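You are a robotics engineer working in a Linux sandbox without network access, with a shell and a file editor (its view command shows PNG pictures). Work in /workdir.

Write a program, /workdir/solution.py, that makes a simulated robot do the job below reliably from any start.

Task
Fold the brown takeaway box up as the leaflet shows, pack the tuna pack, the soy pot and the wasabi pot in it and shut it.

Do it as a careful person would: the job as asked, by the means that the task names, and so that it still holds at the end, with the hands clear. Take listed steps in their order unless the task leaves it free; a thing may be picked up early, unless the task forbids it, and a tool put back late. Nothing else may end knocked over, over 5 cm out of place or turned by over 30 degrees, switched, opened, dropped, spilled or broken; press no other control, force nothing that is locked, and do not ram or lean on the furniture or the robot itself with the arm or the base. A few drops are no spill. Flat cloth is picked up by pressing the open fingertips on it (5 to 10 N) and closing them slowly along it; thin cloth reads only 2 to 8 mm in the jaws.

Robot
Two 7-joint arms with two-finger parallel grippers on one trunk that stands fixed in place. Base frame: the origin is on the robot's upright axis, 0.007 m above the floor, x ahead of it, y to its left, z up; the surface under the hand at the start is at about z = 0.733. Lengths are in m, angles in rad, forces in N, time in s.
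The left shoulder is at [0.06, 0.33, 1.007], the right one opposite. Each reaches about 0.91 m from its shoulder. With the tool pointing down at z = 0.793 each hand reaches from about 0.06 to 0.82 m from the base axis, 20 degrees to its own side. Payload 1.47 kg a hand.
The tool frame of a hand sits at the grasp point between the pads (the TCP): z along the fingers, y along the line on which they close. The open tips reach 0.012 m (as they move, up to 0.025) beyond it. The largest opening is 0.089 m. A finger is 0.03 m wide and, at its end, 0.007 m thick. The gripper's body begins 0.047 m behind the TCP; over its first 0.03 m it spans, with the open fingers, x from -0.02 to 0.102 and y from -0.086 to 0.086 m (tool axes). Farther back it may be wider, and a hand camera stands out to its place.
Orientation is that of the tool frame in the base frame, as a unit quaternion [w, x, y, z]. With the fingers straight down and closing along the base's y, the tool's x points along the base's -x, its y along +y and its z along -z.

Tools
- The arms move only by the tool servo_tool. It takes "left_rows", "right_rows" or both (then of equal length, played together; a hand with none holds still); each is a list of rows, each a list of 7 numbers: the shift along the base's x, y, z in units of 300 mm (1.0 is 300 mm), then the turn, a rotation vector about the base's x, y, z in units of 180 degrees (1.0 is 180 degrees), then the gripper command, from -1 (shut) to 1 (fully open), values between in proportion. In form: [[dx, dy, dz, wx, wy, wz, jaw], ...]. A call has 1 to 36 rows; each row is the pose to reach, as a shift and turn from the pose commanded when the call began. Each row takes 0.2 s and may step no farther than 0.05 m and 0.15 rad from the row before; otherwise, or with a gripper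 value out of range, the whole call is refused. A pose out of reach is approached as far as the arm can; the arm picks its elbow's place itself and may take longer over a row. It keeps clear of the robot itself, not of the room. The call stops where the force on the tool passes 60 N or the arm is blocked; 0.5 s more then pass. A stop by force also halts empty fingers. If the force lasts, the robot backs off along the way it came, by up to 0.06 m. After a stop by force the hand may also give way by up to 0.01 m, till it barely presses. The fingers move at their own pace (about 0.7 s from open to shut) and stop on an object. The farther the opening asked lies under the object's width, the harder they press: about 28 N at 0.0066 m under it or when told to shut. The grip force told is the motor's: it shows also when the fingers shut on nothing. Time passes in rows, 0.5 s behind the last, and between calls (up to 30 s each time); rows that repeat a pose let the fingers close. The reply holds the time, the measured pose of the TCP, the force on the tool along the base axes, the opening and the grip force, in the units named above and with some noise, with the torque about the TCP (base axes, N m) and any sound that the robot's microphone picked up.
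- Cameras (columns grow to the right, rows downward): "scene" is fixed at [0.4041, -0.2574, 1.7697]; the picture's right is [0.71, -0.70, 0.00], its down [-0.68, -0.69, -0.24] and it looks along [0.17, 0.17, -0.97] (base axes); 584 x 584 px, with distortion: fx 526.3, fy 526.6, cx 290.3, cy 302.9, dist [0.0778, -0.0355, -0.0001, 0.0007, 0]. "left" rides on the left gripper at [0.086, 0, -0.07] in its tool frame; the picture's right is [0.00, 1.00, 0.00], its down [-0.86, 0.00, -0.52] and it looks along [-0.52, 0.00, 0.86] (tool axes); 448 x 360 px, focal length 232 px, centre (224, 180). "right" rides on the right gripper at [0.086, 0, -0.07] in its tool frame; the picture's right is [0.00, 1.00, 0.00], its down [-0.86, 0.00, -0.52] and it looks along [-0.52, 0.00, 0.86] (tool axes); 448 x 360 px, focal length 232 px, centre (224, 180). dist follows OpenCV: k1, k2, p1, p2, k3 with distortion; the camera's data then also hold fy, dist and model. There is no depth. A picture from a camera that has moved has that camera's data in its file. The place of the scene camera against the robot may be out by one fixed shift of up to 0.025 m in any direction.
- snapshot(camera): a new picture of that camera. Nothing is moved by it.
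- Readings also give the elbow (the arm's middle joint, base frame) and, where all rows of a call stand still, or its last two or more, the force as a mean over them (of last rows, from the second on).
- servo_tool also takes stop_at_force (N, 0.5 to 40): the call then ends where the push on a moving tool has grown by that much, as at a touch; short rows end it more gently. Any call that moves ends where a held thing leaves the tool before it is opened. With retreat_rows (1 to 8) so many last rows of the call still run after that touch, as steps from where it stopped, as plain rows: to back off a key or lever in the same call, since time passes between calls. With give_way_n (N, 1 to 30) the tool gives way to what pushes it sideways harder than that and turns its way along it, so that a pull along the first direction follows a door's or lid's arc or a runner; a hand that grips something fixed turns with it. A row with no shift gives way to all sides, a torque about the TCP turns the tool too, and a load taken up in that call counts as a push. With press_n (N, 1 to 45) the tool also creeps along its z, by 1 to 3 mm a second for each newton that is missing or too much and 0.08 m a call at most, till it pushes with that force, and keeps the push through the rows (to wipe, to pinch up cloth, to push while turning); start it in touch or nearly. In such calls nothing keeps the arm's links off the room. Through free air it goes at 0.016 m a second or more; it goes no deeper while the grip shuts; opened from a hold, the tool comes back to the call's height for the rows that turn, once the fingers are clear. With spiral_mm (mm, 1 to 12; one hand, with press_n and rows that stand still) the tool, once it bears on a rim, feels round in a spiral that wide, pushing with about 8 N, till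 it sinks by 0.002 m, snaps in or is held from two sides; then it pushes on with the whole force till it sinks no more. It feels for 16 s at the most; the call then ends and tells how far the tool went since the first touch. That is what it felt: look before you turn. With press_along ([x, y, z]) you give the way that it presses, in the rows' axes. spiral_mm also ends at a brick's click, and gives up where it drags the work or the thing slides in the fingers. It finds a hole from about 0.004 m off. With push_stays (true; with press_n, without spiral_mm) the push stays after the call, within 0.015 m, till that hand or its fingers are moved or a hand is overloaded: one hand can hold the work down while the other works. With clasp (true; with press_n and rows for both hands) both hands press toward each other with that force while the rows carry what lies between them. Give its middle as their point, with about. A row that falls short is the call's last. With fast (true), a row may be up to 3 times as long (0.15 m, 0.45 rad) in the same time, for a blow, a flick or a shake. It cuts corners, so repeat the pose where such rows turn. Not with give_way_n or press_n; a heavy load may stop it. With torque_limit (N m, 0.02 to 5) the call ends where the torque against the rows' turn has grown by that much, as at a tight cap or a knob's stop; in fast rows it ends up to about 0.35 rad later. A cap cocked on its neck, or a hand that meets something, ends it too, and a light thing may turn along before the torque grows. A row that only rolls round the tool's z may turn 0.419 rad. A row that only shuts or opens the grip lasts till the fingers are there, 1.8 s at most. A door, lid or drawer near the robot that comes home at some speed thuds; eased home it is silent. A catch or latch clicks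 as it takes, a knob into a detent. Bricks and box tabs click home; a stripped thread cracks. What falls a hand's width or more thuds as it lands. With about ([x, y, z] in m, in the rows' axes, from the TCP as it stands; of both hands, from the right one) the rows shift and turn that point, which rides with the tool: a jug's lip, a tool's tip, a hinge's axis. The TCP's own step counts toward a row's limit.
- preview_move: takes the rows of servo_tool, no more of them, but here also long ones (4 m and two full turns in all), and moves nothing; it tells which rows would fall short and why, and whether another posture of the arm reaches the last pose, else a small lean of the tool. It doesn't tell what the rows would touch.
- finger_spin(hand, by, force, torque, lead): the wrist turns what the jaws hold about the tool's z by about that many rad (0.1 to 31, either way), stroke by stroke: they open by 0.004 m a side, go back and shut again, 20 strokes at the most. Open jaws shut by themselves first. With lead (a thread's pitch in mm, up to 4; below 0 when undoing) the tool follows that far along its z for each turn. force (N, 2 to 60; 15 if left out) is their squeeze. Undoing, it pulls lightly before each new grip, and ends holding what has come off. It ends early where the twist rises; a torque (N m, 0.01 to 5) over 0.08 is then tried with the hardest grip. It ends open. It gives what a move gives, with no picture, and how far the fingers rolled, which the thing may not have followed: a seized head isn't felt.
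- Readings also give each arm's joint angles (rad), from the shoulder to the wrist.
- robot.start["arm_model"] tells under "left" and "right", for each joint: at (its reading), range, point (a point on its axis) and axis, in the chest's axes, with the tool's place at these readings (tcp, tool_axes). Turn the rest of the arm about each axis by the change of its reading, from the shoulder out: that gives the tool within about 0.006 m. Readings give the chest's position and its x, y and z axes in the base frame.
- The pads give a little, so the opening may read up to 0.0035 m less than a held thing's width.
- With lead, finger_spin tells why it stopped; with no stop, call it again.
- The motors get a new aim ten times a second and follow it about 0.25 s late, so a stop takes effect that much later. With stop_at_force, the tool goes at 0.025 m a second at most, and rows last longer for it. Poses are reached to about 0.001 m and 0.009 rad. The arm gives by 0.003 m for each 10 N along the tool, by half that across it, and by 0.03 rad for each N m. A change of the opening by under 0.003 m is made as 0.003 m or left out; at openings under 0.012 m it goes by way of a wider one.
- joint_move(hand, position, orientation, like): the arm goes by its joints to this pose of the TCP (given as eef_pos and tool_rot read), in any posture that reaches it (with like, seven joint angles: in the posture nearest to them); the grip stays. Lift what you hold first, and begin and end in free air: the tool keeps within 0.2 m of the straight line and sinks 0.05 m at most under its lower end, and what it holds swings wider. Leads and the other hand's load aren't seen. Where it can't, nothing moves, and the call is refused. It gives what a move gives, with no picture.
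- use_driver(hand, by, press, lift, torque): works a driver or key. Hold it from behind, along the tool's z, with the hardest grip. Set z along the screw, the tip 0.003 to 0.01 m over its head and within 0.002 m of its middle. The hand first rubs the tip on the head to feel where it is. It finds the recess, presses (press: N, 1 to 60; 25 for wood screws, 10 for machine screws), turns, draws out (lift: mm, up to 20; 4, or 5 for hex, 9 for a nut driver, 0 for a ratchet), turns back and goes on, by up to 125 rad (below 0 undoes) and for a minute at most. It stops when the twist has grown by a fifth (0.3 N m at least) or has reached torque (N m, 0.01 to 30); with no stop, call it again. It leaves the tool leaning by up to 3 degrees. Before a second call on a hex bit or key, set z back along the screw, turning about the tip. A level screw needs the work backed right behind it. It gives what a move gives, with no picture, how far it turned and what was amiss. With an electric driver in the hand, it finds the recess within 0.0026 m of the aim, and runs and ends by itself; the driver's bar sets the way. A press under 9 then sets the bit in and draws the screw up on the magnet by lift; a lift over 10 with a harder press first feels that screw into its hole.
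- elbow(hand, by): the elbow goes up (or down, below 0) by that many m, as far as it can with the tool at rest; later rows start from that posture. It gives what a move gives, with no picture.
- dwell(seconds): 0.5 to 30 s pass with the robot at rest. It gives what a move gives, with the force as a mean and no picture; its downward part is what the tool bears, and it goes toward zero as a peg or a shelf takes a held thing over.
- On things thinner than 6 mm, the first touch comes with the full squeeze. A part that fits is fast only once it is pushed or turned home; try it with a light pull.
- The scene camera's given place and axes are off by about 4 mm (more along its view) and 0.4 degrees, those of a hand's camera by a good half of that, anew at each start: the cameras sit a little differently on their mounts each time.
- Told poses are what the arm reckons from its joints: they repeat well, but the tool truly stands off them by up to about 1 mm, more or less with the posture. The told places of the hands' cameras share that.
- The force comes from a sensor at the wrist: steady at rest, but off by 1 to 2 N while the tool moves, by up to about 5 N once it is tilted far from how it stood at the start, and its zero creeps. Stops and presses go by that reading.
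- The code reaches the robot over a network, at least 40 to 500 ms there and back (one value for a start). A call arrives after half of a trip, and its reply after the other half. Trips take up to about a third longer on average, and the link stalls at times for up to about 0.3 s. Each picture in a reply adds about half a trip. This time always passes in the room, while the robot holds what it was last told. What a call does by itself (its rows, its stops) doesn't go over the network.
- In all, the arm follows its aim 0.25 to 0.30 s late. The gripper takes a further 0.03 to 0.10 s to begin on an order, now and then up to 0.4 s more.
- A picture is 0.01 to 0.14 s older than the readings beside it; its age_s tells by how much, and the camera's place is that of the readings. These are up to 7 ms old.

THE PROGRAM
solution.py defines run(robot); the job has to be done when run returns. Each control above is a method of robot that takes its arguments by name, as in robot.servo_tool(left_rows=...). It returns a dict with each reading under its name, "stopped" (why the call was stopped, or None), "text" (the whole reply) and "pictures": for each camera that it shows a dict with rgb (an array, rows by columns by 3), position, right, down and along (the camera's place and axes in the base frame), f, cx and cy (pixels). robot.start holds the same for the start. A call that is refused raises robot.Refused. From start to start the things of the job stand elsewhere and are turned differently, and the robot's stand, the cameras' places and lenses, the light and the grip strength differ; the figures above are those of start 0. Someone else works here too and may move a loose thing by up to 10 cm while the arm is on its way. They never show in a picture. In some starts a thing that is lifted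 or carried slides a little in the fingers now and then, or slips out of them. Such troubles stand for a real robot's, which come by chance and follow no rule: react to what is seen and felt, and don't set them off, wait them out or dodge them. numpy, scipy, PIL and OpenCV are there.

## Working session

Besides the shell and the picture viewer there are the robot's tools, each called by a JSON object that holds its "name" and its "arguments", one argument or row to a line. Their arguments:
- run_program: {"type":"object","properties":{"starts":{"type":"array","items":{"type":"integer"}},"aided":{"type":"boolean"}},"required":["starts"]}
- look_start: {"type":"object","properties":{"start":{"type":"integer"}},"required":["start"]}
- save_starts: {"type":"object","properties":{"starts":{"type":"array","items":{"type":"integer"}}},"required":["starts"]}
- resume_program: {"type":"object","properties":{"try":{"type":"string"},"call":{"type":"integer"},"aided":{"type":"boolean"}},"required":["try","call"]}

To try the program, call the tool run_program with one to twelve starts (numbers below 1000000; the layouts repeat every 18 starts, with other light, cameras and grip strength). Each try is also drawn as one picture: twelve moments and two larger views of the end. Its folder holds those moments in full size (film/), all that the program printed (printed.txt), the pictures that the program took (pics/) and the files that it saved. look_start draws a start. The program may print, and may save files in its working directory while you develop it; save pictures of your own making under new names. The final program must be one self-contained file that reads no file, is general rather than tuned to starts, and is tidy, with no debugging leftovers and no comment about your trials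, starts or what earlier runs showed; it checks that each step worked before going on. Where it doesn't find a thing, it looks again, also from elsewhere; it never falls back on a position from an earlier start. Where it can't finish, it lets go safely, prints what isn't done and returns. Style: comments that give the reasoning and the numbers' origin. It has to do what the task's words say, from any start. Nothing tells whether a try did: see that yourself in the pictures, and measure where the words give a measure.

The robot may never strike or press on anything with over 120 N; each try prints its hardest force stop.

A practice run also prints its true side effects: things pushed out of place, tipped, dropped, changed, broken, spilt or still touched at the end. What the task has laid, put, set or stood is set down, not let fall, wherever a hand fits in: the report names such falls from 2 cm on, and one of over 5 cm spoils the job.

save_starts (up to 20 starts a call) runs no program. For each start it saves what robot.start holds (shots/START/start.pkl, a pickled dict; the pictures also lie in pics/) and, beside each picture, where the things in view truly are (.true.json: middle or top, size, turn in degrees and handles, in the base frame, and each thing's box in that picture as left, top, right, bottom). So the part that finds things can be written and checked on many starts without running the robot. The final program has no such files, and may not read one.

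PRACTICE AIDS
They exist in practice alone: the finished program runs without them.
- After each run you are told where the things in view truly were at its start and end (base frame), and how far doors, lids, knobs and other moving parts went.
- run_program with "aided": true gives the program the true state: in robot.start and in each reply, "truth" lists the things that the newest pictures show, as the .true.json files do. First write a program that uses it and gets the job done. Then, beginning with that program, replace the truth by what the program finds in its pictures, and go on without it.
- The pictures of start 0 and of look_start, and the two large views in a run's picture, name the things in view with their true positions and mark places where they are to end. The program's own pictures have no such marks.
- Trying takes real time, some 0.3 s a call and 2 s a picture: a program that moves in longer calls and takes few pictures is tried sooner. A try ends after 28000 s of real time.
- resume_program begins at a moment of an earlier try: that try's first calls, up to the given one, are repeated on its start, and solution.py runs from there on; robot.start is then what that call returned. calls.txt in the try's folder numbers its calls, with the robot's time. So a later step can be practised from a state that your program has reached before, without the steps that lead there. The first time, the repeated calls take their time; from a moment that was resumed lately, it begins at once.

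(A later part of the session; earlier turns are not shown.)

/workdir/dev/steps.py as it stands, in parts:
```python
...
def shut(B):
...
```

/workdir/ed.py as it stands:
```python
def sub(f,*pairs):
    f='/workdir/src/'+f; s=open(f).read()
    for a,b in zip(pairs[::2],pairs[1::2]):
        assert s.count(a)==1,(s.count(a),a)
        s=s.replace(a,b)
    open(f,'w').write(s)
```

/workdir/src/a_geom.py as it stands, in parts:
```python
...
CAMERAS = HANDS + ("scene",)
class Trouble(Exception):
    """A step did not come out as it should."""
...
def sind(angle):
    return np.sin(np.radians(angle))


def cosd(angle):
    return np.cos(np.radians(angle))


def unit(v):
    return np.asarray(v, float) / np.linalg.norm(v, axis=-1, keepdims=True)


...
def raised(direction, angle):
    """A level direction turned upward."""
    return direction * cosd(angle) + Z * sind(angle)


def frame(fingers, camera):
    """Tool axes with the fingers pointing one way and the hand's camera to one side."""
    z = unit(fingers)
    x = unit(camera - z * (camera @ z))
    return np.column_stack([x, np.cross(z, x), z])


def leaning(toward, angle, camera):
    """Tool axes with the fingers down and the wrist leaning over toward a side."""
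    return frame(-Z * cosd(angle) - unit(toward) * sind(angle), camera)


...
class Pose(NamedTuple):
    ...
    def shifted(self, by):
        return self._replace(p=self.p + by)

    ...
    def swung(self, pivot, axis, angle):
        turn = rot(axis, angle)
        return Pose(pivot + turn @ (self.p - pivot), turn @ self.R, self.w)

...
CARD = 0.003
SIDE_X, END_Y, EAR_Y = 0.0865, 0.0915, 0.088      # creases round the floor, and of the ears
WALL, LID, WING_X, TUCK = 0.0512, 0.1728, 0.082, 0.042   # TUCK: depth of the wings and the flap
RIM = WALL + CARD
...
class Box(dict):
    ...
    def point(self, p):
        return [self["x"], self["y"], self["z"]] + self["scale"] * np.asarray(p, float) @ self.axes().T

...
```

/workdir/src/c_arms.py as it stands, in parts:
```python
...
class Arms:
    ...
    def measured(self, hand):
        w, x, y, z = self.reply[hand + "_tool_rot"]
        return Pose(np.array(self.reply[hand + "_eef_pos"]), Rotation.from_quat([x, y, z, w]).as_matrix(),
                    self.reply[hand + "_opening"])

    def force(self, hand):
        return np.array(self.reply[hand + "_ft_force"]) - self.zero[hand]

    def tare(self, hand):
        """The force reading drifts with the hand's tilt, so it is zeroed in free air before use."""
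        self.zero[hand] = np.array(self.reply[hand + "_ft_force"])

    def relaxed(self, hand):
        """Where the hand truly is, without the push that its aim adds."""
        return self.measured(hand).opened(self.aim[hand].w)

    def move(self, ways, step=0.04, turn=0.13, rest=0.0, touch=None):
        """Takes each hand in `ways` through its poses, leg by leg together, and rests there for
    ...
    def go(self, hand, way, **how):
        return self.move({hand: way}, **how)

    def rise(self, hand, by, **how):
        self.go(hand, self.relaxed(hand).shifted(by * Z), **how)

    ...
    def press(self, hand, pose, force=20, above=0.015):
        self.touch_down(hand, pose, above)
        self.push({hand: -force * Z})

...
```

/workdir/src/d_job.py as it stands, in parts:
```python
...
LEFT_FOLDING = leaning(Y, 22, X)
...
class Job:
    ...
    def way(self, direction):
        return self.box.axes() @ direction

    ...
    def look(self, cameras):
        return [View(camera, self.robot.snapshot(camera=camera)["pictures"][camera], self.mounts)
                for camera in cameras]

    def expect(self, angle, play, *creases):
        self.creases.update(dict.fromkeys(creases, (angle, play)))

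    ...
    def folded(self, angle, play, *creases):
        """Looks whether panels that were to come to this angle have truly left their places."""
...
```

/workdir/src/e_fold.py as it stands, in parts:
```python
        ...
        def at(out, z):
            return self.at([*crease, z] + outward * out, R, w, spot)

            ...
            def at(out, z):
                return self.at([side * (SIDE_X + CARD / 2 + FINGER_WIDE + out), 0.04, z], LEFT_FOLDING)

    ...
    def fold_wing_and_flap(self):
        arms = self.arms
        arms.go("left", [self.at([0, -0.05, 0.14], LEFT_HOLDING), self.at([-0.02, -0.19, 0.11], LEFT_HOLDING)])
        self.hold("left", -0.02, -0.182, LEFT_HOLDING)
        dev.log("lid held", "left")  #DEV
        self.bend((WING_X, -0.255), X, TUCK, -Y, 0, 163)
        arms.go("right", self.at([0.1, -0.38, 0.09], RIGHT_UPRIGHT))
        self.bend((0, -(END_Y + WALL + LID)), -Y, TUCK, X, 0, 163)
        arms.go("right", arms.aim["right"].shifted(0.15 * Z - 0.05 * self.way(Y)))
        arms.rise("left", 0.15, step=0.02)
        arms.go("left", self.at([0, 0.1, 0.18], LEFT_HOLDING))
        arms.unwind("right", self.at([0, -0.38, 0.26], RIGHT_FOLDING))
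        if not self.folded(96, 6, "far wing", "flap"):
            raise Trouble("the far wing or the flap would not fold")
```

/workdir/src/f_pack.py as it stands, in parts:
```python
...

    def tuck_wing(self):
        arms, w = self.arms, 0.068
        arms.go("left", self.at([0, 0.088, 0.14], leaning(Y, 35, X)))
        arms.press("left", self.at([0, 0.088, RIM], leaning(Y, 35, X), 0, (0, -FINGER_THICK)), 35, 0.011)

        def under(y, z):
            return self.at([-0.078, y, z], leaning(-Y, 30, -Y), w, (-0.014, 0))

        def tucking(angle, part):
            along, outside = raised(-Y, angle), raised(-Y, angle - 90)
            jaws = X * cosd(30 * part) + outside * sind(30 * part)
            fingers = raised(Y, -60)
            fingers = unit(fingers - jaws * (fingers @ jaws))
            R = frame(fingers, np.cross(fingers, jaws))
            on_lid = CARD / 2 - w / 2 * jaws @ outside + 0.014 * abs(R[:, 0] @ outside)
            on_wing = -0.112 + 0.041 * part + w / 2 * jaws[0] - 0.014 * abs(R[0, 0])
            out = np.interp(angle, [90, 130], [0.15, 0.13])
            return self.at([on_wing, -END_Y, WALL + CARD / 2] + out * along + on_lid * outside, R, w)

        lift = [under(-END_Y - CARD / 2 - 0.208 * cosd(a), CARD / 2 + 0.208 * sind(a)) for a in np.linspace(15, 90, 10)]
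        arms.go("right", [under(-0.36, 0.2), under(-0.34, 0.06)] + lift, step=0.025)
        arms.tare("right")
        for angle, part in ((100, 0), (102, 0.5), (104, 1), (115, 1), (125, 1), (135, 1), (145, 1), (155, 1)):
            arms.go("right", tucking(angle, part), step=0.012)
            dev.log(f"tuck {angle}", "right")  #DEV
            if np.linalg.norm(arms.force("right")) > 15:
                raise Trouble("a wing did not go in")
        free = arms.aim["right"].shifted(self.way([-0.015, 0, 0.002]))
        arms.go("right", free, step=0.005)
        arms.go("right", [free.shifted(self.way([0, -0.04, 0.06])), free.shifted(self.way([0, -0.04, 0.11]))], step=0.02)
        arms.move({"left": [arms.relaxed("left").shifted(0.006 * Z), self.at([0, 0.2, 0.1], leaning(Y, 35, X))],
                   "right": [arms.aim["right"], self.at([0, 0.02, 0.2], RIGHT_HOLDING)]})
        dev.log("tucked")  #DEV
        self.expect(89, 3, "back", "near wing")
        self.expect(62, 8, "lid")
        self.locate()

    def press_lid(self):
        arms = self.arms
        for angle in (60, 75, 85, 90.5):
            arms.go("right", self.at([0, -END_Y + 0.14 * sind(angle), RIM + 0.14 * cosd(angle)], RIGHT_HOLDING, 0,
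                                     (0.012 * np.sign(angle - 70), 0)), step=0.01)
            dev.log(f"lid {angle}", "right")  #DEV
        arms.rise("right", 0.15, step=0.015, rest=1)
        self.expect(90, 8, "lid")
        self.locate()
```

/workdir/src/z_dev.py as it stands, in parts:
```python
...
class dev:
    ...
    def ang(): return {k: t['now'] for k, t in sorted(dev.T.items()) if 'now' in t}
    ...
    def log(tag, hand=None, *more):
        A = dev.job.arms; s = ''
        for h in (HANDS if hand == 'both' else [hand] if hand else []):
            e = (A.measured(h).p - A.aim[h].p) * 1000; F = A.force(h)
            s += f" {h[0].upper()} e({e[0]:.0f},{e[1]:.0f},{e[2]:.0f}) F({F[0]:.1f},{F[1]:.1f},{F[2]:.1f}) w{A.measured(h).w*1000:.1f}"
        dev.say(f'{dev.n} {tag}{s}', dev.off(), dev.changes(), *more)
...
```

```bash
cd /workdir && for d in runs/039* runs/040* runs/041* runs/044*; do echo $d; f=$d/log.txt; [ -f $f ] || f=$d/printed.txt; grep -v '^   !' $f | tail -14 | cut -c1-190; done
```

```text
runs/039_start1
8/21 open l err [-0.7  0.3  0. ] F [0.4 0.4 0.1] w 0.0252 0.1
8/21 open r err [-0.   0.3  0.4] F [-0.4 -0.3  0.4] w 0.0 22.7 bw=90 fw=89 iw=89 lbe=92 llw~96 ls=90 l=30 lf=100 rbe=92 rlw=96 rs=90 wt=90 [0.522, -0.116, 0.746] 178.0 0
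9/22 left away r err [-0.   0.3  0.3] F [-0.2 -0.1  0.1] w 0.0 22.1 bw=87 fw=89 iw=89 lbe=92 llw~96 ls=90 l=23 lf=100 rbe=91 rlw=96 rs=90 wt=90 [0.523, -0.081, 0.746] 178.0 0
10/24 lid 50 r err [-0.6  0.1  0.1] F [ 0.  -0.1  0.2] w 0.0 22.6 bw=90 fw=89 iw=89 lbe=92 llw=96 ls~90 l=23 lf=100 rbe=91 rlw=96 rs=90 wt=90 [0.524, -0.053, 0.746] 178.0 0
11/26 lid 60 r err [-0.4  0.3 -0.2] F [-0.3 -0.1  0.1] w 0.0 23.1 bw=89 fw=89 iw=89 lbe=92 llw=96 ls~90 l=23 lf=100 rbe=91 rlw=96 rs=90 wt=90 [0.525, -0.024, 0.746] 178.0 0
12/28 lid 70 r err [-0.2  0.3 -0.1] F [-0.6 -0.4  0.9] w 0.0 22.5 bw=90 fw=89 iw=89 lbe=92 llw=96 ls~90 l=23 lf=100 rbe=91 rlw=96 rs=90 wt=90 [0.526, -0.006, 0.746] 178.0 0
13/30 lid 75 r err [-0.3 -0.4  0.2] F [-0.2 -0.3  0.6] w 0.0 23.2 bw=90 fw=89 iw=89 lbe=92 llw=96 ls~90 l=23 lf=100 rbe=91 rlw=96 rs=90 wt=90 [0.526, 0.003, 0.746] 178.0 0
14/32 lid 80 r err [ 0.4 -0.4  1.1] F [ 0.4 -1.2  1.9] w 0.0 22.6 bw=90 fw=89 iw=89 lbe=92 llw=96 ls~90 l=26 lf=100 rbe=91 rlw=96 rs=90 wt=90 [0.527, 0.009, 0.746] 178.0 0
15/34 lid 85 r err [-0.2  0.4 -0.3] F [-0.1 -0.9  0.5] w 0.0 22.9 bw=90 fw=89 iw=89 lbe=92 llw=96 ls=90 l=21 lf=100 rbe=91 rlw=96 rs~90 wt=90 [0.526, 0.021, 0.746] 180.0 0
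16/36 lid 88 r err [ 0.1 -0.3  0.7] F [ 0.3 -0.9  1.6] w 0.0 22.5 bw=90 fw=89 iw=89 lbe=92 llw=96 ls=90 l=22 lf=100 rbe=91 rlw=96 rs~90 wt=90 [0.526, 0.023, 0.746] -180.0 0
17/38 lid 90 r err [-0.1 -0.1  0.1] F [ 0.5 -1.4  1.4] w 0.0 22.8 bw=90 fw=89 iw=89 lbe=92 llw=96 ls=90 l=20 lf=100 rbe=91 rlw=96 rs~90 wt=90 [0.525, 0.026, 0.746] -179.0 0
18/40 lid 92 r err [-0.1 -0.4  0.8] F [ 0.4 -1.4  1.9] w 0.0 22.8 bw=90 fw=89 iw=89 lbe=92 llw=96 ls=90 l=19 lf=100 rbe=92 rlw=96 rs~90 wt=90 [0.525, 0.028, 0.746] -178.0 0
19/43 pressed r err [ 1.6  1.5 11.6] F [-6.4 -2.4 17.9] w 0.0 22.8 bw=90 fw=89 iw=89 lbe=92 llw=96 ls=90 l=15 lf=100 rbe=92 rlw=96 rs~90 wt=90 [0.525, 0.032, 0.746] -177.0 0
20/45 off r err [0.  0.1 0.1] F [-0.1  0.  -0.3] w 0.0 23.0 bw=72 fw=89 iw=89 lbe=92 llw=96 ls=90 l=18 lf=100 rbe~92 rlw=96 rs=90 wt=90 [0.526, 0.034, 0.754] -176.0 5
runs/040_start1
0/6 up l err [ 3.3 -2.6 11.2] F [ 0.3 -0.1 16.6] w 0.0 22.4
0/6 up r err [-0.8  0.3  0.1] F [-0.5 -0.1 -0.3] w 0.0 22.0 bw=85 fw=90 iw=88 lbe=92 llw=96 ls=90 l=7 lf=100 rbe=92 rlw=96 rs=90 wt=92 [0.521, -0.127, 0.746] 178.0 0
1/8 66 l err [ 3.3 -2.5 11.2] F [-0.2  0.4 17. ] w 0.0 23.0
1/8 66 r err [-0.4 -0.2  0.1] F [-0.2 -0.3  0.5] w 0.0 22.9 bw=90 fw=90 iw=88 lbe=92 llw=96 ls=90 l=65 lf=100 rbe=92 rlw=96 rs=90 wt=92 [0.521, -0.127, 0.746] 178.0 0
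2/9 left away r err [-0.1 -0.5  0.2] F [-0.3 -0.3  0.4] w 0.0 22.4 bw=90 fw=89 iw=88 lbe=92 llw=96 ls=90 l=65 lf=100 rbe=92 rlw=96 rs=90 wt=92 [0.521, -0.126, 0.746] 178.0 0
3/11 lid 75 r err [0.  0.3 0.2] F [-0.3  0.   0.6] w 0.0 22.4 bw=90 fw=89 iw=88 lbe=92 llw=96 ls=90 l=74 lf=100 rbe=92 rlw=96 rs=90 wt=92 [0.521, -0.126, 0.746] 178.0 0
4/13 lid 80 r err [ 0.1 -0.3 -0.1] F [0.1 0.  0.5] w 0.0 22.7 bw=90 fw=89 iw=88 lbe=92 llw=96 ls=90 l=79 lf=100 rbe=92 rlw=96 rs=90 wt=92 [0.521, -0.126, 0.746] 178.0 0
5/15 lid 85 r err [-0.3 -0.2  0.1] F [0.2 0.1 0.5] w 0.0 22.4 bw=90 fw=89 iw=88 lbe=92 llw=96 ls=90 l=84 lf=100 rbe=92 rlw=96 rs=90 wt=92 [0.521, -0.126, 0.746] 178.0 0
6/17 lid 88 r err [ 0.2 -0.7  0.1] F [-0.2  0.1  0.7] w 0.0 23.5 bw=90 fw=89 iw=88 lbe=92 llw=96 ls=90 l=87 lf=100 rbe=92 rlw=96 rs=90 wt=92 [0.521, -0.126, 0.746] 178.0 0
7/19 lid 90 r err [ 0.3 -0.5  0.1] F [-0.1  0.3  0.4] w 0.0 22.8 bw=90 fw=89 iw=88 lbe=92 llw=96 ls=90 l=89 lf=100 rbe=92 rlw=96 rs=90 wt=92 [0.521, -0.126, 0.746] 178.0 0
8/22 pressed r err [ 2.4  1.3 10.9] F [-5.5 -2.  17.9] w 0.0 22.4 bw=91 fw=89 iw=88 lbe=92 llw=96 ls=90 l=92 lf=102 rbe=92 rlw=96 rs=90 wt=92 [0.521, -0.126, 0.746] 178.0 0
9/24 off r err [-0.1  0.1  0.2] F [-0.2  0.2 -0.1] w 0.0 22.6 bw=82 fw=89 iw=88 lbe=89 llw=96 ls=90 l=60 lf=100 rbe=89 rlw=96 rs=90 wt=92 [0.521, -0.126, 0.746] 178.0 0
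runs/041_start1
37/89 tuck 150 r err [-0.9 -1.  -0.8] F [-1.7 -1.5  1.5] w 0.0695 1.3 bw=91 fw=90 iw=92 lbe=109 lfe=90 llw=96 ls=90 l=64 lf=96 rbe=109 rlw=20 rs=89 wt=87 [0.537, -0.119, 0.746] -179.0 0
38/91 tuck 157 r err [-1.2 -0.4  0.9] F [-6.1 -2.6  5.5] w 0.0699 3.1 bw=91 fw=90 iw=92 lbe=105 lfe=90 llw=96 ls=90 l=64 lf=96 rbe=105 rlw=20 rs=89 wt=87 [0.537, -0.119, 0.746] -179.0 0
{'left': [0.735, 0.494, -0.239, 1.941, 1.122, 0.717, -0.382], 'right': [-0.026, 0.042, 0.627, 2.463, 2.096, 0.108, -0.01]}
39/95 let go r err [-0.1 -0.2 -0.6] F [-0.7  0.7 -0.2] w 0.068 0.4 bw=84 fw=90 iw=92 lbe=93 lfe=90 llw=96 ls=90 l=52 lf=96 rbe=92 rlw=39 rs=90 wt=87 [0.537, -0.119, 0.746] -179.0 0
40/96 left away r err [ 0.2 -0.1 -0.2] F [-0.2 -0.1  0.2] w 0.0 22.5 bw=79 fw=89 iw=92 lbe=93 lfe=90 llw=95 ls~90 l=51 lf=96 rbe=91 rlw=42 rs=90 wt=87 [0.579, -0.1, 0.746] 172.0 0
41/98 lid 60 r err [-0.1  0.3 -0.5] F [-0.2  0.   1.2] w 0.0 22.5 bw=86 fw=89 iw=92 lbe=93 lfe~90 llw=95 ls=90 l=57 lf=96 rbe=91 rlw=38 rs=89 wt=87 [0.579, -0.1, 0.746] 172.0 0
42/100 lid 75 r err [-0.4  0.  -0.5] F [-0.2 -0.5  1.1] w 0.0 22.4 bw~88 fw=89 iw=92 lbe=93 lfe~90 llw=95 ls=90 l=66 lf=96 rbe=91 rlw=21 rs=89 wt=87 [0.577, -0.07, 0.746] 166.0 0
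43/102 lid 85 r err [1.3 0.1 0.9] F [1.  0.2 3.2] w 0.0 22.0 bw~88 fw=89 iw=92 lbe=93 lfe~90 llw=95 ls=90 l=81 lf=96 rbe=91 rlw=2 rs=89 wt=87 [0.577, -0.07, 0.746] 166.0 0
44/104 lid 90 r err [1.2 0.8 2. ] F [0.  1.4 4.3] w 0.0 22.1 bw~88 fw=89 iw=92 lbe=93 lfe~90 llw=95 ls=90 l=89 lf=96 rbe=91 rlw=-15 rs=89 wt=87 [0.577, -0.07, 0.746] 166.0 0
45/105 pressed r err [1.2 0.9 7.5] F [-4.5 -1.2 16.8] w 0.0 21.7 bw~88 fw=89 iw=92 lbe=93 lfe~90 llw=95 ls=90 l=89 lf=96 rbe=93 rlw=-18 rs=89 wt=87 [0.577, -0.07, 0.746] 166.0 0
46/107 off r err [ 0.4 -0.1 -0.6] F [-0.3  0.3  0.1] w 0.0 23.0 bw=52 fw=89 iw=92 lbe=89 lfe~90 llw=95 ls=90 l=54 lf=96 rbe=92 rlw=-3 rs=89 wt=87 [0.577, -0.07, 0.746] 166.0 0
47/108 later r err [ 0.4 -0.1 -0.6] F [-0.3  0.3  0.1] w 0.0 23.0 bw=52 fw=89 iw=92 lbe~89 lfe~90 llw=95 ls~90 l=54 lf=96 rbe=92 rlw=-3 rs=89 wt=87 [0.577, -0.07, 0.746] 166.0 0
48/109 later r err [ 0.4 -0.1 -0.6] F [-0.3  0.3  0.1] w 0.0 23.0 bw=52 fw=89 iw=92 lbe~89 lfe~90 llw=95 ls~90 l=54 lf=96 rbe=92 rlw=-3 rs=89 wt=87 [0.577, -0.07, 0.746] 166.0 0
49/110 later r err [ 0.4 -0.1 -0.6] F [-0.3  0.3  0.1] w 0.0 23.0 bw=52 fw=89 iw=92 lbe~89 lfe~90 llw=95 ls~90 l=54 lf=96 rbe=92 rlw=-3 rs=89 wt=87 [0.577, -0.07, 0.746] 166.0 0
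runs/044_start1
8/24 tuck 145 r err [-3.4  0.4 -1.3] F [-7.1  1.   0.8] w 0.0689 3.2 bw=90 fw=89 iw=84 lbe=92 llw=96 ls=90 l=62 lf=96 rbe=91 rlw=94 rs=90 wt=95 [0.531, -0.13, 0.747] -178.0 1
9/26 tuck 155 r err [-2.3  0.4 -0.5] F [-5.5  0.4  1.7] w 0.0685 2.2 bw=90 fw=89 iw=84 lbe=92 llw=96 ls=90 l=67 lf=97 rbe=91 rlw=94 rs=90 wt=95 [0.531, -0.13, 0.748] -178.0 1
{'left': [0.745, 0.49, -0.243, 1.95, 1.155, 0.714, -0.407], 'right': [-0.061, 0.07, 0.641, 2.414, 2.386, 0.084, -0.103]}
10/29 let go r err [-1.3 -0.8  0. ] F [-0.7  1.  -0.1] w 0.0676 0.0 bw=90 fw=90 iw=84 lbe=92 llw=96 ls=90 l=67 lf=96 rbe=91 rlw=88 rs=90 wt=95 [0.531, -0.129, 0.748] -178.0 1
11/30 left away r err [-0.7 -0.  -0.3] F [-0.4 -0.1 -0.2] w 0.0 22.2 bw=89 fw=90 iw=84 lbe=92 llw=96 ls=90 l=62 lf=96 rbe=91 rlw=88 rs=90 wt=95 [0.531, -0.129, 0.746] -178.0 0
12/32 lid 60 r err [-1.1 -0.3 -0.1] F [-0.3  0.2  0.6] w 0.0 22.7 bw=89 fw=90 iw=84 lbe=92 llw=96 ls=90 l=62 lf=96 rbe=91 rlw=88 rs=90 wt=95 [0.531, -0.129, 0.746] -178.0 0
13/34 lid 75 r err [-0.5 -0.5  0.2] F [-0.3  0.   0.6] w 0.0 23.0 bw=90 fw=90 iw=84 lbe=92 llw=96 ls=90 l=72 lf=96 rbe=91 rlw=88 rs=90 wt=95 [0.53, -0.103, 0.746] -180.0 0
14/36 lid 85 r err [-0.6 -0.7 -0.2] F [ 0.2 -0.2  1.1] w 0.0 21.9 bw=90 fw=90 iw=84 lbe=92 llw=96 ls=90 l=84 lf=96 rbe=91 rlw=88 rs=90 wt=95 [0.53, -0.103, 0.746] -180.0 0
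15/38 lid 90 r err [-0.5 -0.4  0.6] F [-0.2  0.5  1.7] w 0.0 22.0 bw=90 fw=90 iw=84 lbe=92 llw=96 ls=90 l=89 lf=96 rbe=91 rlw=88 rs=90 wt=95 [0.53, -0.103, 0.746] -180.0 0
16/39 pressed r err [-0.4 -0.4  3.5] F [-3.1 -1.2  8.6] w 0.0 21.4 bw=90 fw=90 iw=84 lbe=92 llw=96 ls=90 l=92 lf=96 rbe=91 rlw=88 rs=90 wt=95 [0.53, -0.103, 0.746] -180.0 0
17/41 off r err [-0.9 -0.4 -0.2] F [-0.2  0.4  0. ] w 0.0 22.3 bw=90 fw=90 iw=84 lbe=92 llw=96 ls=90 l=92 lf=96 rbe=91 rlw=88 rs=90 wt=95 [0.53, -0.103, 0.746] -180.0 0
18/42 later r err [-0.9 -0.4 -0.2] F [-0.2  0.4  0. ] w 0.0 22.3 bw=90 fw=90 iw=84 lbe~92 llw=96 ls=90 l=92 lf=96 rbe~91 rlw=88 rs=90 wt=95 [0.53, -0.103, 0.746] -180.0 0
19/43 later r err [-0.9 -0.4 -0.2] F [-0.2  0.4  0. ] w 0.0 22.3 bw=90 fw=90 iw=84 lbe~92 llw=96 ls=90 l=92 lf=96 rbe~91 rlw=88 rs=90 wt=95 [0.53, -0.103, 0.746] -180.0 0
20/44 later r err [-0.9 -0.4 -0.2] F [-0.2  0.4  0. ] w 0.0 22.3 bw=90 fw=90 iw=84 lbe~92 llw=96 ls=90 l=92 lf=96 rbe~91 rlw=88 rs=90 wt=95 [0.53, -0.103, 0.746] -180.0 0
```

```bash
cd /workdir
python3 - <<'E'
s=open('src/f_pack.py').read()
a=s.index('        free = arms.aim["right"].shifted(self.way([-0.015'); b=s.index('    def press_lid')
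s=s[:a]+'''        arms.go("right", [tucking(157, 0.5), tucking(160, 0)], step=0.012)
        dev.log("level", "right")  #DEV
        arms.go("left", [arms.relaxed("left").shifted(0.006 * Z), self.at([0, 0.2, 0.1], leaning(Y, 35, X))])
        for angle in (165, 170, 175, 180, 183, 183, 183, 180, 178, 176, 174, 170, 165, 160, 150, 150, 150, 150, 150):
            arms.go("right", tucking(angle, 0), step=0.008, rest=3)
            dev.log(f"lid {angle}", "right", dev.ang()['back'], dev.ang()['lid'])  #DEV

'''+s[b:]
open('src/f_pack.py','w').write(s)
E
./mk press_lid 053_start5 tuck_wing
```

```text
/workdir/runs/053_start5 call 337
```

{"name": "resume_program", "arguments": {
  "try": "053_start5",
  "call": 337,
  "aided": true
}}

```text
start 5: the program ran to its end; ended at 738 s after 37 calls; force stops 0; side effects: none; picture: runs/054_start5/film.png
truly, at the start (base frame, m): brown takeaway box middle [0.553, -0.114, 0.751], turned -152.0 degrees; tuna pack middle [0.662, 0.31, 0.763], turned 132.0 degrees; brown takeaway box inside top [0.554, -0.115, 0.753], turned -152.0 degrees; soy pot middle [0.609, 0.262, 0.763], turned 132.0 degrees; wasabi pot middle [0.554, 0.212, 0.763], turned 132.0 degrees; brown takeaway box right side middle [0.454, -0.167, 0.751], turned to 0.0 degrees (shut 90.0, open 0.0); brown takeaway box right front ear middle [0.399, -0.064, 0.751], turned to -0.0 degrees (shut 90.0, open 0.0); brown takeaway box right back ear middle [0.51, -0.27, 0.751], turned to 0.1 degrees (shut 90.0, open 0.0); brown takeaway box front wall middle [0.497, -0.011, 0.751], turned to 0.1 degrees (shut 90.0, open 0.0); brown takeaway box wall top middle [0.483, 0.015, 0.751], turned to 0.0 degrees (shut 90.0, open 0.0); brown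 takeaway box back wall middle [0.609, -0.217, 0.751], turned to 0.0 degrees (shut 90.0, open 0.0); grinder nut middle [0.519, 0.488, 0.903], turned -83.0 degrees; brown takeaway box inner wall middle [0.47, 0.04, 0.751], turned to 0.0 degrees (shut 90.0, open 0.0); grinder head middle [0.519, 0.488, 0.875], turned -83.0 degrees; order tray middle [0.609, 0.262, 0.753], turned 132.0 degrees; brown takeaway box left side middle [0.652, -0.06, 0.751], turned to 0.0 degrees (shut 90.0, open 0.0)
truly, at the end (base frame, m): brown takeaway box middle [0.459, -0.13, 0.751], turned -179.0 degrees; tuna pack middle [0.425, -0.131, 0.762], turned 91.0 degrees; brown takeaway box inside top [0.459, -0.132, 0.753], turned -179.0 degrees; soy pot middle [0.492, -0.16, 0.762], turned 94.0 degrees; wasabi pot middle [0.491, -0.099, 0.762], turned 133.0 degrees; brown takeaway box right lid wing middle [0.376, -0.136, 0.813], turned to 87.9 degrees (shut 90.0, open 0.0); brown takeaway box lid middle [0.459, -0.144, 0.831], turned to 74.8 degrees (shut 90.0, open 0.0); brown takeaway box lid flap middle [0.457, -0.056, 0.84], turned to 90.0 degrees (shut 90.0, open 0.0); brown takeaway box right side middle [0.372, -0.132, 0.777], turned to 89.8 degrees (shut 90.0, open 0.0); brown takeaway box wall top middle [0.457, -0.042, 0.802], turned to 87.6 degrees (shut 90.0, open 0.0); brown takeaway box right front ear middle [0.4, -0.043, 0.777], turned to 89.6 degrees (shut 90.0, open 0.0); brown takeaway box inner wall middle [0.457, -0.046, 0.777], turned to 91.6 degrees (shut 90.0, open 0.0); brown takeaway box front wall middle [0.457, -0.038, 0.777], turned to 89.4 degrees (shut 90.0, open 0.0); brown takeaway box left front ear middle [0.514, -0.041, 0.777], turned to 89.6 degrees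 (shut 90.0, open 0.0); brown takeaway box left lid wing middle [0.539, -0.133, 0.813], turned to 94.0 degrees (shut 90.0, open 0.0); brown takeaway box back wall middle [0.46, -0.224, 0.777], turned to 85.6 degrees (shut 90.0, open 0.0)
truly, parts that move: brown takeaway box right side turns from 90 (shut) to 0 (open) degrees: 0 at the start, 0 to 151.2 on the way, 89.8 at the end; brown takeaway box right front ear turns from 90 (shut) to 0 (open) degrees: -0 at the start, -46.2 to 138.8 on the way, 89.6 at the end; brown takeaway box right back ear turns from 90 (shut) to 0 (open) degrees: 0.1 at the start, -46.2 to 159.5 on the way, 89.4 at the end; brown takeaway box front wall turns from 90 (shut) to 0 (open) degrees: 0.1 at the start, -0.1 to 92 on the way, 89.4 at the end; brown takeaway box wall top turns from 90 (shut) to 0 (open) degrees: 0 at the start, 0 to 97.4 on the way, 87.6 at the end; brown takeaway box back wall turns from 90 (shut) to 0 (open) degrees: 0 at the start, 0 to 90 on the way, 85.6 at the end; brown takeaway box inner wall turns from 90 (shut) to 0 (open) degrees: 0 at the start, 0 to 100.3 on the way, 91.6 at the end; brown takeaway box left side turns from 90 (shut) to 0 (open) degrees: 0 at the start, 0 to 148.4 on the way, 89.7 at the end
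```

```bash
cd /workdir; ./L "" . 150 | tail -26
```

```text
349 tuck 125 R e(-1,0,1) F(-5.8,1.6,2.4) w68.9 box(3.6,-5.0,-0.0,0.3) lid=45
350 tuck 135 R e(-2,0,0) F(-5.0,1.6,1.8) w68.9 box(3.6,-5.0,-0.0,0.3) lid=57
351 tuck 145 R e(-2,-0,0) F(-4.7,0.9,1.3) w68.3 box(3.6,-5.0,-0.0,0.3) lid=66
352 tuck 155 R e(-2,1,-0) F(-4.7,1.0,1.3) w68.3 box(3.6,-5.0,-0.0,0.3) lid=74 nw=102
353 level R e(1,-1,1) F(0.8,-0.3,2.2) w68.0 box(3.6,-5.0,-0.0,0.3) lid=72 nw=88
355 lid 165 R e(0,-0,0) F(0.0,0.6,0.5) w67.5 box(3.6,-5.0,-0.0,0.3) bac=90 lid=75 nbe=90 89.7 75.4
356 lid 170 R e(4,-1,5) F(2.4,-1.5,8.4) w69.1 box(3.6,-4.0,-0.0,0.3)  90.0 76.0
357 lid 175 R e(2,0,2) F(1.6,0.6,4.7) w70.5 box(-15.3,-3.0,-0.0,3.3) fla=90 lid=80 90.0 79.9
358 lid 180 R e(2,0,3) F(0.6,0.8,6.3) w71.3 box(-18.3,-4.1,-0.0,3.3)  90.0 79.9
359 lid 183 R e(2,1,5) F(-2.0,0.7,11.8) w72.1 box(-18.3,-4.1,-0.0,3.3)  90.0 79.9
360 lid 183 R e(2,1,5) F(-1.7,0.7,11.7) w72.1 box(-18.3,-4.1,-0.0,3.3)  90.0 79.9
361 lid 183 R e(2,1,5) F(-1.7,0.9,12.0) w72.1 box(-18.3,-4.1,-0.0,3.3)  90.0 79.9
   ! 362 ['held r 4
363 lid 180 R e(1,-0,0) F(0.1,0.5,3.3) w70.7 box(-18.3,-4.1,-0.0,3.3)  90.0 79.8
364 lid 178 R e(-0,-0,-0) F(-0.8,0.4,2.9) w70.5 box(-18.3,-3.1,-0.0,3.3)  90.0 79.8
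365 lid 176 R e(-0,-0,-1) F(-1.1,-0.1,2.7) w69.9 box(-17.3,-2.1,-0.0,2.3)  90.0 79.8
366 lid 174 R e(0,0,-0) F(-1.1,0.6,2.5) w69.7 box(-15.3,-0.1,-0.0,2.3)  90.0 79.8
367 lid 170 R e(-0,-0,0) F(-0.7,-0.1,2.2) w68.9 box(-12.3,2.0,-0.0,1.3) bac=86 86.3 79.8
368 lid 165 R e(-0,0,-1) F(0.3,0.6,0.0) w67.5 box(-12.3,2.0,-0.0,1.3)  86.2 79.0
369 lid 160 R e(-0,0,-1) F(-0.3,0.7,-0.3) w67.5 box(-12.3,2.0,-0.0,1.3) lid=75 85.6 74.8
370 lid 150 R e(-1,1,-1) F(-0.1,0.4,-0.1) w67.5 box(-12.3,2.0,-0.0,1.3)  85.6 74.8
371 lid 150 R e(-1,1,-1) F(0.1,0.6,-0.1) w67.5 box(-12.3,2.0,-0.0,1.3)  85.6 74.8
372 lid 150 R e(-1,1,-1) F(0.1,0.5,-0.1) w67.5 box(-12.3,2.0,-0.0,1.3)  85.6 74.8
373 lid 150 R e(-1,1,-1) F(0.1,0.3,-0.1) w67.5 box(-12.3,2.0,-0.0,1.3)  85.6 74.8
374 lid 150 R e(-1,1,-1) F(0.1,0.6,-0.2) w67.5 box(-12.3,2.0,-0.0,1.3)  85.6 74.8
== press_lid call 374 t 737
```

```bash
cd /workdir && N=053_start5 ./L calibrate . 200 | head -4 && python3 - <<'E'
from ed import sub
s=open('src/f_pack.py').read()
a=s.index('    def tuck_wing')
s=s[:a]+'''    def tuck_wing(self):
        arms, w, lean = self.arms, 0.068, 25
        edge, R = [0.01, END_Y + CARD / 2, RIM], leaning(Y, lean, Y)
        arms.go("left", [self.at([0, 0.12, 0.16], LEFT_FOLDING), self.at([0, 0.1, 0.12], R, 0.06)])
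        arms.press("left", self.at(edge, R, 0.06, (0.003, 0)), 30, 0.011)
        dev.log("held", "left")  #DEV

        def under(y, z):
            return self.at([-0.078, y, z], leaning(-Y, 30, -Y), w, (-0.014, 0))

        def tucking(angle, part):
            along, outside = raised(-Y, angle), raised(-Y, angle - 90)
            jaws = X * cosd(30 * part) + outside * sind(30 * part)
            fingers = raised(Y, -60)
            fingers = unit(fingers - jaws * (fingers @ jaws))
            R = frame(fingers, np.cross(fingers, jaws))
            on_lid = CARD / 2 - w / 2 * jaws @ outside + 0.014 * abs(R[:, 0] @ outside)
            on_wing = -0.112 + 0.039 * part + w / 2 * jaws[0] - 0.014 * abs(R[0, 0])
            out = np.interp(angle, [105, 150], [0.12, 0.135])
            return self.at([on_wing, -END_Y, WALL + CARD / 2] + out * along + on_lid * outside, R, w)

        lift = [under(-END_Y - CARD / 2 - r * cosd(a), CARD / 2 + r * sind(a))
                for a, r in zip(np.linspace(15, 90, 10), np.linspace(0.208, 0.185, 10))]
        arms.go("right", [under(-0.36, 0.2), under(-0.34, 0.06)] + lift, step=0.025)
        arms.tare("right")
        for angle, part in ((100, 0), (110, 0), (112, 0.5), (114, 1), (125, 1), (135, 1), (145, 1), (150, 1), (151, 0.5), (152, 0)):
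            arms.go("right", tucking(angle, part), step=0.012)
            dev.log(f"tuck {angle}", "right")  #DEV
            if np.linalg.norm(arms.force("right")) > 15:
                raise Trouble("a wing did not go in")
        self.look(CAMERAS)
        stand, sag = arms.relaxed("left"), arms.aim["left"].p - arms.measured("left").p
        for a in (8, 16, 25):
            arms.move({"left": stand.swung(self.box.point(edge), self.way(X), a).shifted(sag), "right": tucking(152 - a / 10, 0)}, turn=0.06)
            dev.log(f"tilt {a}", "both")  #DEV
        self.look(CAMERAS)
        for angle in (155, 160, 165, 169, 172):
            arms.go("right", tucking(angle, 0), step=0.008)
            dev.log(f"lid {angle}", "both")  #DEV
        arms.rise("left", 0.002, step=0.005)
        dev.log(f"eased", "both")  #DEV
        arms.go("left", [arms.aim["left"].shifted(self.way([0, 0.03, 0.01])), self.at([0, 0.15, 0.12], R)], step=0.02)
        dev.log(f"away", "right")  #DEV
        for angle in (175, 178, 180, 182, 182, 178, 160, 150, 150, 150):
            arms.go("right", tucking(angle, 0), step=0.008, rest=3)
            dev.log(f"lid {angle}", "right", dev.ang()['back'], dev.ang()['lid'])  #DEV

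    def press_lid(self):
        pass
'''
open('src/f_pack.py','w').write(s)
sub('e_fold.py','-Y, TUCK, X, 0, 163)','-Y, TUCK, X, 0, 121)','''        if not self.folded(96, 6, "far wing", "flap"):''','''        self.expect(68, 6, "flap")
        if not self.folded(96, 6, "far wing"):''')
E
./mk press_lid 053_start5 fold_wing_and_flap
```

```text
runs/053_start5
== calibrate call 19 t 40
31  LOC (0.499,-0.151,-0.2) box(0.6,-1.3,-0.0,0.2) l88/104 r141/163 s196/201 l53/69 r80/89 s189/192 l94/109 r97/118 s182/190
1.003628033641309 {'scene': array([10. , 16.8,  5.7,  4. , -3.8,  5.4]), 'left': array([ 1. , -1.4, -4.4,  1.4, -1.8,  2. ]), 'right': array([ 2.4, -0.4, -2.5,  2.8, -2.9,  8.2])}
/workdir/runs/053_start5 call 270
```

{"name": "resume_program", "arguments": {
  "try": "053_start5",
  "call": 270,
  "aided": true
}}

```text
start 5: the program ran to its end; ended at 714 s after 110 calls; force stops 0; side effects: none; picture: runs/055_start5/film.png
truly, at the start (base frame, m): brown takeaway box middle [0.553, -0.114, 0.751], turned -152.0 degrees; tuna pack middle [0.662, 0.31, 0.763], turned 132.0 degrees; brown takeaway box inside top [0.554, -0.115, 0.753], turned -152.0 degrees; soy pot middle [0.609, 0.262, 0.763], turned 132.0 degrees; wasabi pot middle [0.554, 0.212, 0.763], turned 132.0 degrees; brown takeaway box right side middle [0.454, -0.167, 0.751], turned to 0.0 degrees (shut 90.0, open 0.0); brown takeaway box right front ear middle [0.399, -0.064, 0.751], turned to -0.0 degrees (shut 90.0, open 0.0); brown takeaway box right back ear middle [0.51, -0.27, 0.751], turned to 0.1 degrees (shut 90.0, open 0.0); brown takeaway box front wall middle [0.497, -0.011, 0.751], turned to 0.1 degrees (shut 90.0, open 0.0); brown takeaway box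 wall top middle [0.483, 0.015, 0.751], turned to 0.0 degrees (shut 90.0, open 0.0); brown takeaway box back wall middle [0.609, -0.217, 0.751], turned to 0.0 degrees (shut 90.0, open 0.0); grinder nut middle [0.519, 0.488, 0.903], turned -83.0 degrees; brown takeaway box inner wall middle [0.47, 0.04, 0.751], turned to 0.0 degrees (shut 90.0, open 0.0); grinder head middle [0.519, 0.488, 0.875], turned -83.0 degrees; order tray middle [0.609, 0.262, 0.753], turned 132.0 degrees; brown takeaway box left side middle [0.652, -0.06, 0.751], turned to 0.0 degrees (shut 90.0, open 0.0)
truly, at the end (base frame, m): brown takeaway box middle [0.487, -0.134, 0.751], turned 174.0 degrees; tuna pack middle [0.453, -0.131, 0.762], turned 84.0 degrees; brown takeaway box inside top [0.487, -0.136, 0.753], turned 174.0 degrees; soy pot middle [0.516, -0.168, 0.762], turned 85.0 degrees; wasabi pot middle [0.523, -0.106, 0.762], turned 126.0 degrees; brown takeaway box right lid wing middle [0.405, -0.127, 0.793], turned to 87.7 degrees (shut 90.0, open 0.0); brown takeaway box lid flap middle [0.497, -0.039, 0.811], turned to 40.9 degrees (shut 90.0, open 0.0); brown takeaway box right side middle [0.401, -0.125, 0.777], turned to 89.2 degrees (shut 90.0, open 0.0); brown takeaway box wall top middle [0.497, -0.046, 0.802], turned to 90.6 degrees (shut 90.0, open 0.0); brown takeaway box lid middle [0.487, -0.142, 0.812], turned to 85.8 degrees (shut 90.0, open 0.0); brown takeaway box front wall middle [0.497, -0.042, 0.777], turned to 89.4 degrees (shut 90.0, open 0.0); brown takeaway box right front ear middle [0.439, -0.04, 0.777], turned to 89.6 degrees (shut 90.0, open 0.0); brown takeaway box right back ear middle [0.42, -0.214, 0.777], turned to 92.8 degrees (shut 90.0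, open 0.0); brown takeaway box back wall middle [0.478, -0.226, 0.777], turned to 87.4 degrees (shut 90.0, open 0.0); brown takeaway box left lid wing middle [0.568, -0.144, 0.793], turned to 93.5 degrees (shut 90.0, open 0.0); brown takeaway box left back ear middle [0.536, -0.226, 0.777], turned to 93.3 degrees (shut 90.0, open 0.0)
truly, parts that move: brown takeaway box right side turns from 90 (shut) to 0 (open) degrees: 0 at the start, 0 to 151.2 on the way, 89.2 at the end; brown takeaway box right front ear turns from 90 (shut) to 0 (open) degrees: -0 at the start, -46.2 to 138.8 on the way, 89.6 at the end; brown takeaway box right back ear turns from 90 (shut) to 0 (open) degrees: 0.1 at the start, -46.2 to 159.5 on the way, 92.8 at the end; brown takeaway box front wall turns from 90 (shut) to 0 (open) degrees: 0.1 at the start, -0.1 to 92 on the way, 89.4 at the end; brown takeaway box wall top turns from 90 (shut) to 0 (open) degrees: 0 at the start, 0 to 97.4 on the way, 90.6 at the end; brown takeaway box back wall turns from 90 (shut) to 0 (open) degrees: 0 at the start, 0 to 90.6 on the way, 87.4 at the end; brown takeaway box inner wall turns from 90 (shut) to 0 (open) degrees: 0 at the start, 0 to 100.3 on the way, 91.7 at the end; brown takeaway box left side turns from 90 (shut) to 0 (open) degrees: 0 at the start, 0 to 148.4 on the way, 89.7 at the end
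```

```bash
cd /workdir; ./L tuck_wing . 170 | tail -40; ls runs/055*/pics | tail -12
```

```text
runs/055_start5
== tuck_wing call 337 t 626
343 held L e(3,-4,17) F(-3.8,1.2,28.2) w63.2 box(1.3,-3.8,-0.0,0.6) 
345 tuck 100 R e(-1,-0,0) F(0.2,-0.5,0.6) w68.3 box(1.3,-3.8,-0.0,-0.4) bac=91 lid=10
346 tuck 110 R e(-1,-1,0) F(-0.5,-0.9,-0.3) w68.3 box(1.3,-3.8,1.0,-0.4,tilt 1) lid=19
347 tuck 112 R e(-1,-0,0) F(-0.9,-0.6,0.8) w68.3 box(1.3,-3.8,-0.0,-0.4) lid=22 nw=55
348 tuck 114 R e(-1,0,-1) F(-5.5,-0.6,0.9) w69.1 box(6.3,-3.8,2.0,0.6,tilt 1) lid=29 nw=94
349 tuck 125 R e(-2,-0,-2) F(-4.5,-1.7,0.4) w69.1 box(6.3,-3.8,5.0,0.6,tilt 3) lid=39
350 tuck 135 R e(-1,-0,-2) F(-4.6,-2.4,0.5) w69.1 box(6.3,-3.8,7.0,0.6,tilt 5) lid=49
351 tuck 145 R e(-2,-1,-2) F(-4.0,-3.6,0.5) w69.1 box(6.3,-2.8,10.0,0.6,tilt 6) lid=59
352 tuck 150 R e(-2,-1,-2) F(-3.3,-3.3,0.7) w68.9 box(7.3,-3.8,8.0,0.6,tilt 5) lid=61 nw=92
353 tuck 151 R e(-0,0,0) F(0.5,0.4,0.8) w68.3 box(7.3,-3.8,-0.0,0.6) nw=88
354 tuck 152 R e(-0,0,0) F(-0.3,0.6,0.7) w68.3 box(7.3,-3.8,-0.0,0.6) 
358 tilt 8 L e(5,-3,16) F(-0.6,0.4,24.9) w64.8 R e(0,0,-0) F(-0.2,0.7,0.4) w68.3 box(7.3,-3.8,-0.0,0.6) 
359 tilt 16 L e(5,-3,17) F(-0.2,2.1,24.1) w64.5 R e(0,0,1) F(-0.7,-0.7,3.0) w68.3 box(7.3,-3.8,-0.0,0.6) fla=74
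360 tilt 25 L e(5,-5,18) F(-0.4,2.0,24.3) w65.1 R e(0,0,1) F(-0.8,-0.9,3.0) w68.3 box(7.3,-3.8,-0.0,0.6) fla=90 lid=59 top=89
364 lid 155 L e(5,-4,18) F(-0.7,2.7,24.9) w65.1 R e(3,-1,4) F(1.2,-3.6,6.0) w69.7 box(7.3,-3.8,-0.0,0.6) fla=94 lid=62
365 lid 160 L e(5,-4,17) F(-1.3,3.1,25.4) w65.1 R e(9,-3,9) F(7.7,-6.2,12.3) w72.1 box(6.3,-3.8,-0.0,0.6) 
366 lid 165 L e(4,-5,18) F(-1.9,2.7,25.1) w64.8 R e(4,-1,4) F(3.6,-2.0,5.9) w72.1 box(3.3,-4.8,-0.0,-0.4) 
367 lid 169 L e(4,-5,18) F(-3.1,3.2,26.2) w64.8 R e(3,-0,3) F(2.5,-1.1,5.2) w72.4 box(3.3,-4.8,-0.0,-0.4) 
368 lid 172 L e(4,-5,18) F(-2.4,2.2,25.6) w64.8 R e(3,-0,5) F(1.6,-1.3,8.8) w72.9 box(3.3,-4.8,-0.0,-0.4) top=91
369 eased L e(0,1,-0) F(1.5,1.5,1.7) w60.8 R e(3,-0,5) F(0.3,-1.9,9.3) w72.9 box(3.3,-4.8,-0.0,-0.4) fla=91
370 away R e(1,1,0) F(-1.1,0.4,1.8) w69.1 box(12.3,-1.7,-0.0,-4.4) fla=55 lid=77
371 lid 175 R e(0,0,0) F(-0.5,0.0,1.1) w68.3 box(17.2,-0.7,-0.0,-5.4) lid=84 90.6 83.8
372 lid 178 R e(2,0,2) F(-0.2,-0.8,4.3) w68.9 box(17.2,-0.7,-0.0,-5.4) fla=43 lid=86 90.6 85.6
373 lid 180 R e(3,0,3) F(0.5,-0.2,6.0) w69.1 box(17.2,-0.7,-0.0,-5.4) fla=35 90.6 86.4
374 lid 182 R e(4,1,5) F(2.1,0.2,9.0) w69.7 box(17.2,-0.7,-0.0,-5.4) fla=23 lid=87 90.6 87.3
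375 lid 182 R e(4,1,5) F(1.9,0.2,8.6) w69.7 box(17.2,-0.7,-0.0,-5.4) fla=20 90.6 87.5
376 lid 178 R e(0,1,1) F(-1.0,0.7,2.3) w68.3 box(16.2,-0.7,-0.0,-5.4) fla=30 90.6 86.8
377 lid 160 R e(-0,0,1) F(-0.2,0.3,0.0) w68.3 box(16.2,-0.7,-0.0,-5.4) bac=87 fla=41 lid=86 87.4 85.8
378 lid 150 R e(-0,0,0) F(-0.2,0.8,0.3) w68.3 box(16.2,-0.7,-0.0,-5.4)  87.4 85.8
379 lid 150 R e(-0,0,0) F(-0.4,0.6,0.3) w68.3 box(16.2,-0.7,-0.0,-5.4)  87.4 85.8
380 lid 150 R e(-0,0,0) F(-0.3,0.6,0.2) w68.3 box(16.2,-0.7,-0.0,-5.4)  87.4 85.8
== press_lid call 380 t 713
404_left.json
404_left.png
405_right.json
405_right.png
406_scene.json
406_scene.png
410_left.json
410_left.png
411_right.json
411_right.png
412_scene.json
412_scene.png
```

```bash
cd /workdir && cat mont.py; python3 - <<'E'
from PIL import Image
d='runs/055_start5/pics/'
a=Image.open(d+'410_left.png'); b=Image.open(d+'411_right.png'); c=Image.open(d+'404_left.png'); e=Image.open(d+'405_right.png')
W=Image.new('RGB',(896,720)); W.paste(c,(0,0)); W.paste(e,(448,0)); W.paste(a,(0,360)); W.paste(b,(448,360)); W.save('v/m.png')
E
```

```text
import sys,glob
from PIL import Image,ImageDraw
out,cols,scale=sys.argv[1],int(sys.argv[2]),float(sys.argv[3]); fs=sys.argv[4:]
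ims=[Image.open(f).convert('RGB') for f in fs]
ims=[i.resize((int(i.width*scale),int(i.height*scale)),Image.LANCZOS) for i in ims]
w=max(i.width for i in ims);h=max(i.height for i in ims)
W=Image.new('RGB',(w*cols,h*((len(ims)+cols-1)//cols)))
for k,(i,f) in enumerate(zip(ims,fs)):
    i=i.point(lambda v:int(255*(v/255)**0.75))
    ImageDraw.Draw(i).text((3,3),'/'.join(f.split('/')[-3::2]),fill=(255,255,0))
    W.paste(i,((k%cols)*w,(k//cols)*h))
W.save(out)
```

View /workdir/v/m.png

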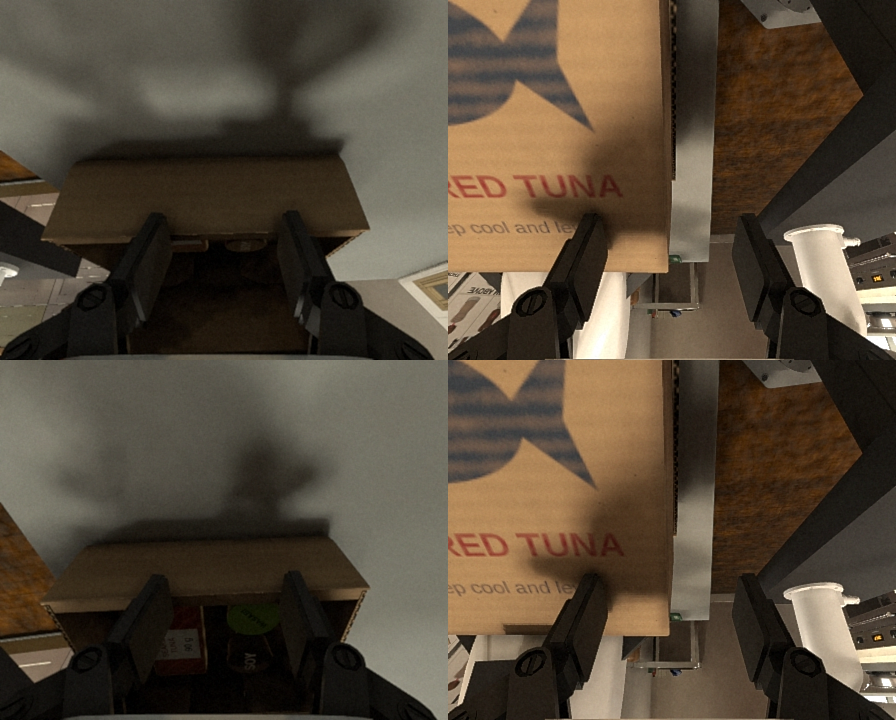

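```bash
cd /workdir && python3 - <<'E'
from ed import sub
sub('f_pack.py','0.068, 25','0.068, 42','[0.01, END_Y + CARD / 2, RIM]','[0.01, 0.089, RIM]','(0.003, 0)), 30','(0.01, 0)), 30',
'0.039 * part','0.041 * part','[0.12, 0.135]','[0.125, 0.127]',
'(150, 1), (151, 0.5), (152, 0)','(150, 1), (153, 0.5), (157, 0)',
'for a in (8, 16, 25)','for a in (8, 16, 24)','tucking(152 - a / 10, 0)','tucking(157, 0)','(155, 160, 165, 169, 172)','(160, 163, 166, 168, 170)')
E
./mk press_lid 055_start5 tuck_wing
```

```text
/workdir/runs/055_start5 call 337
```

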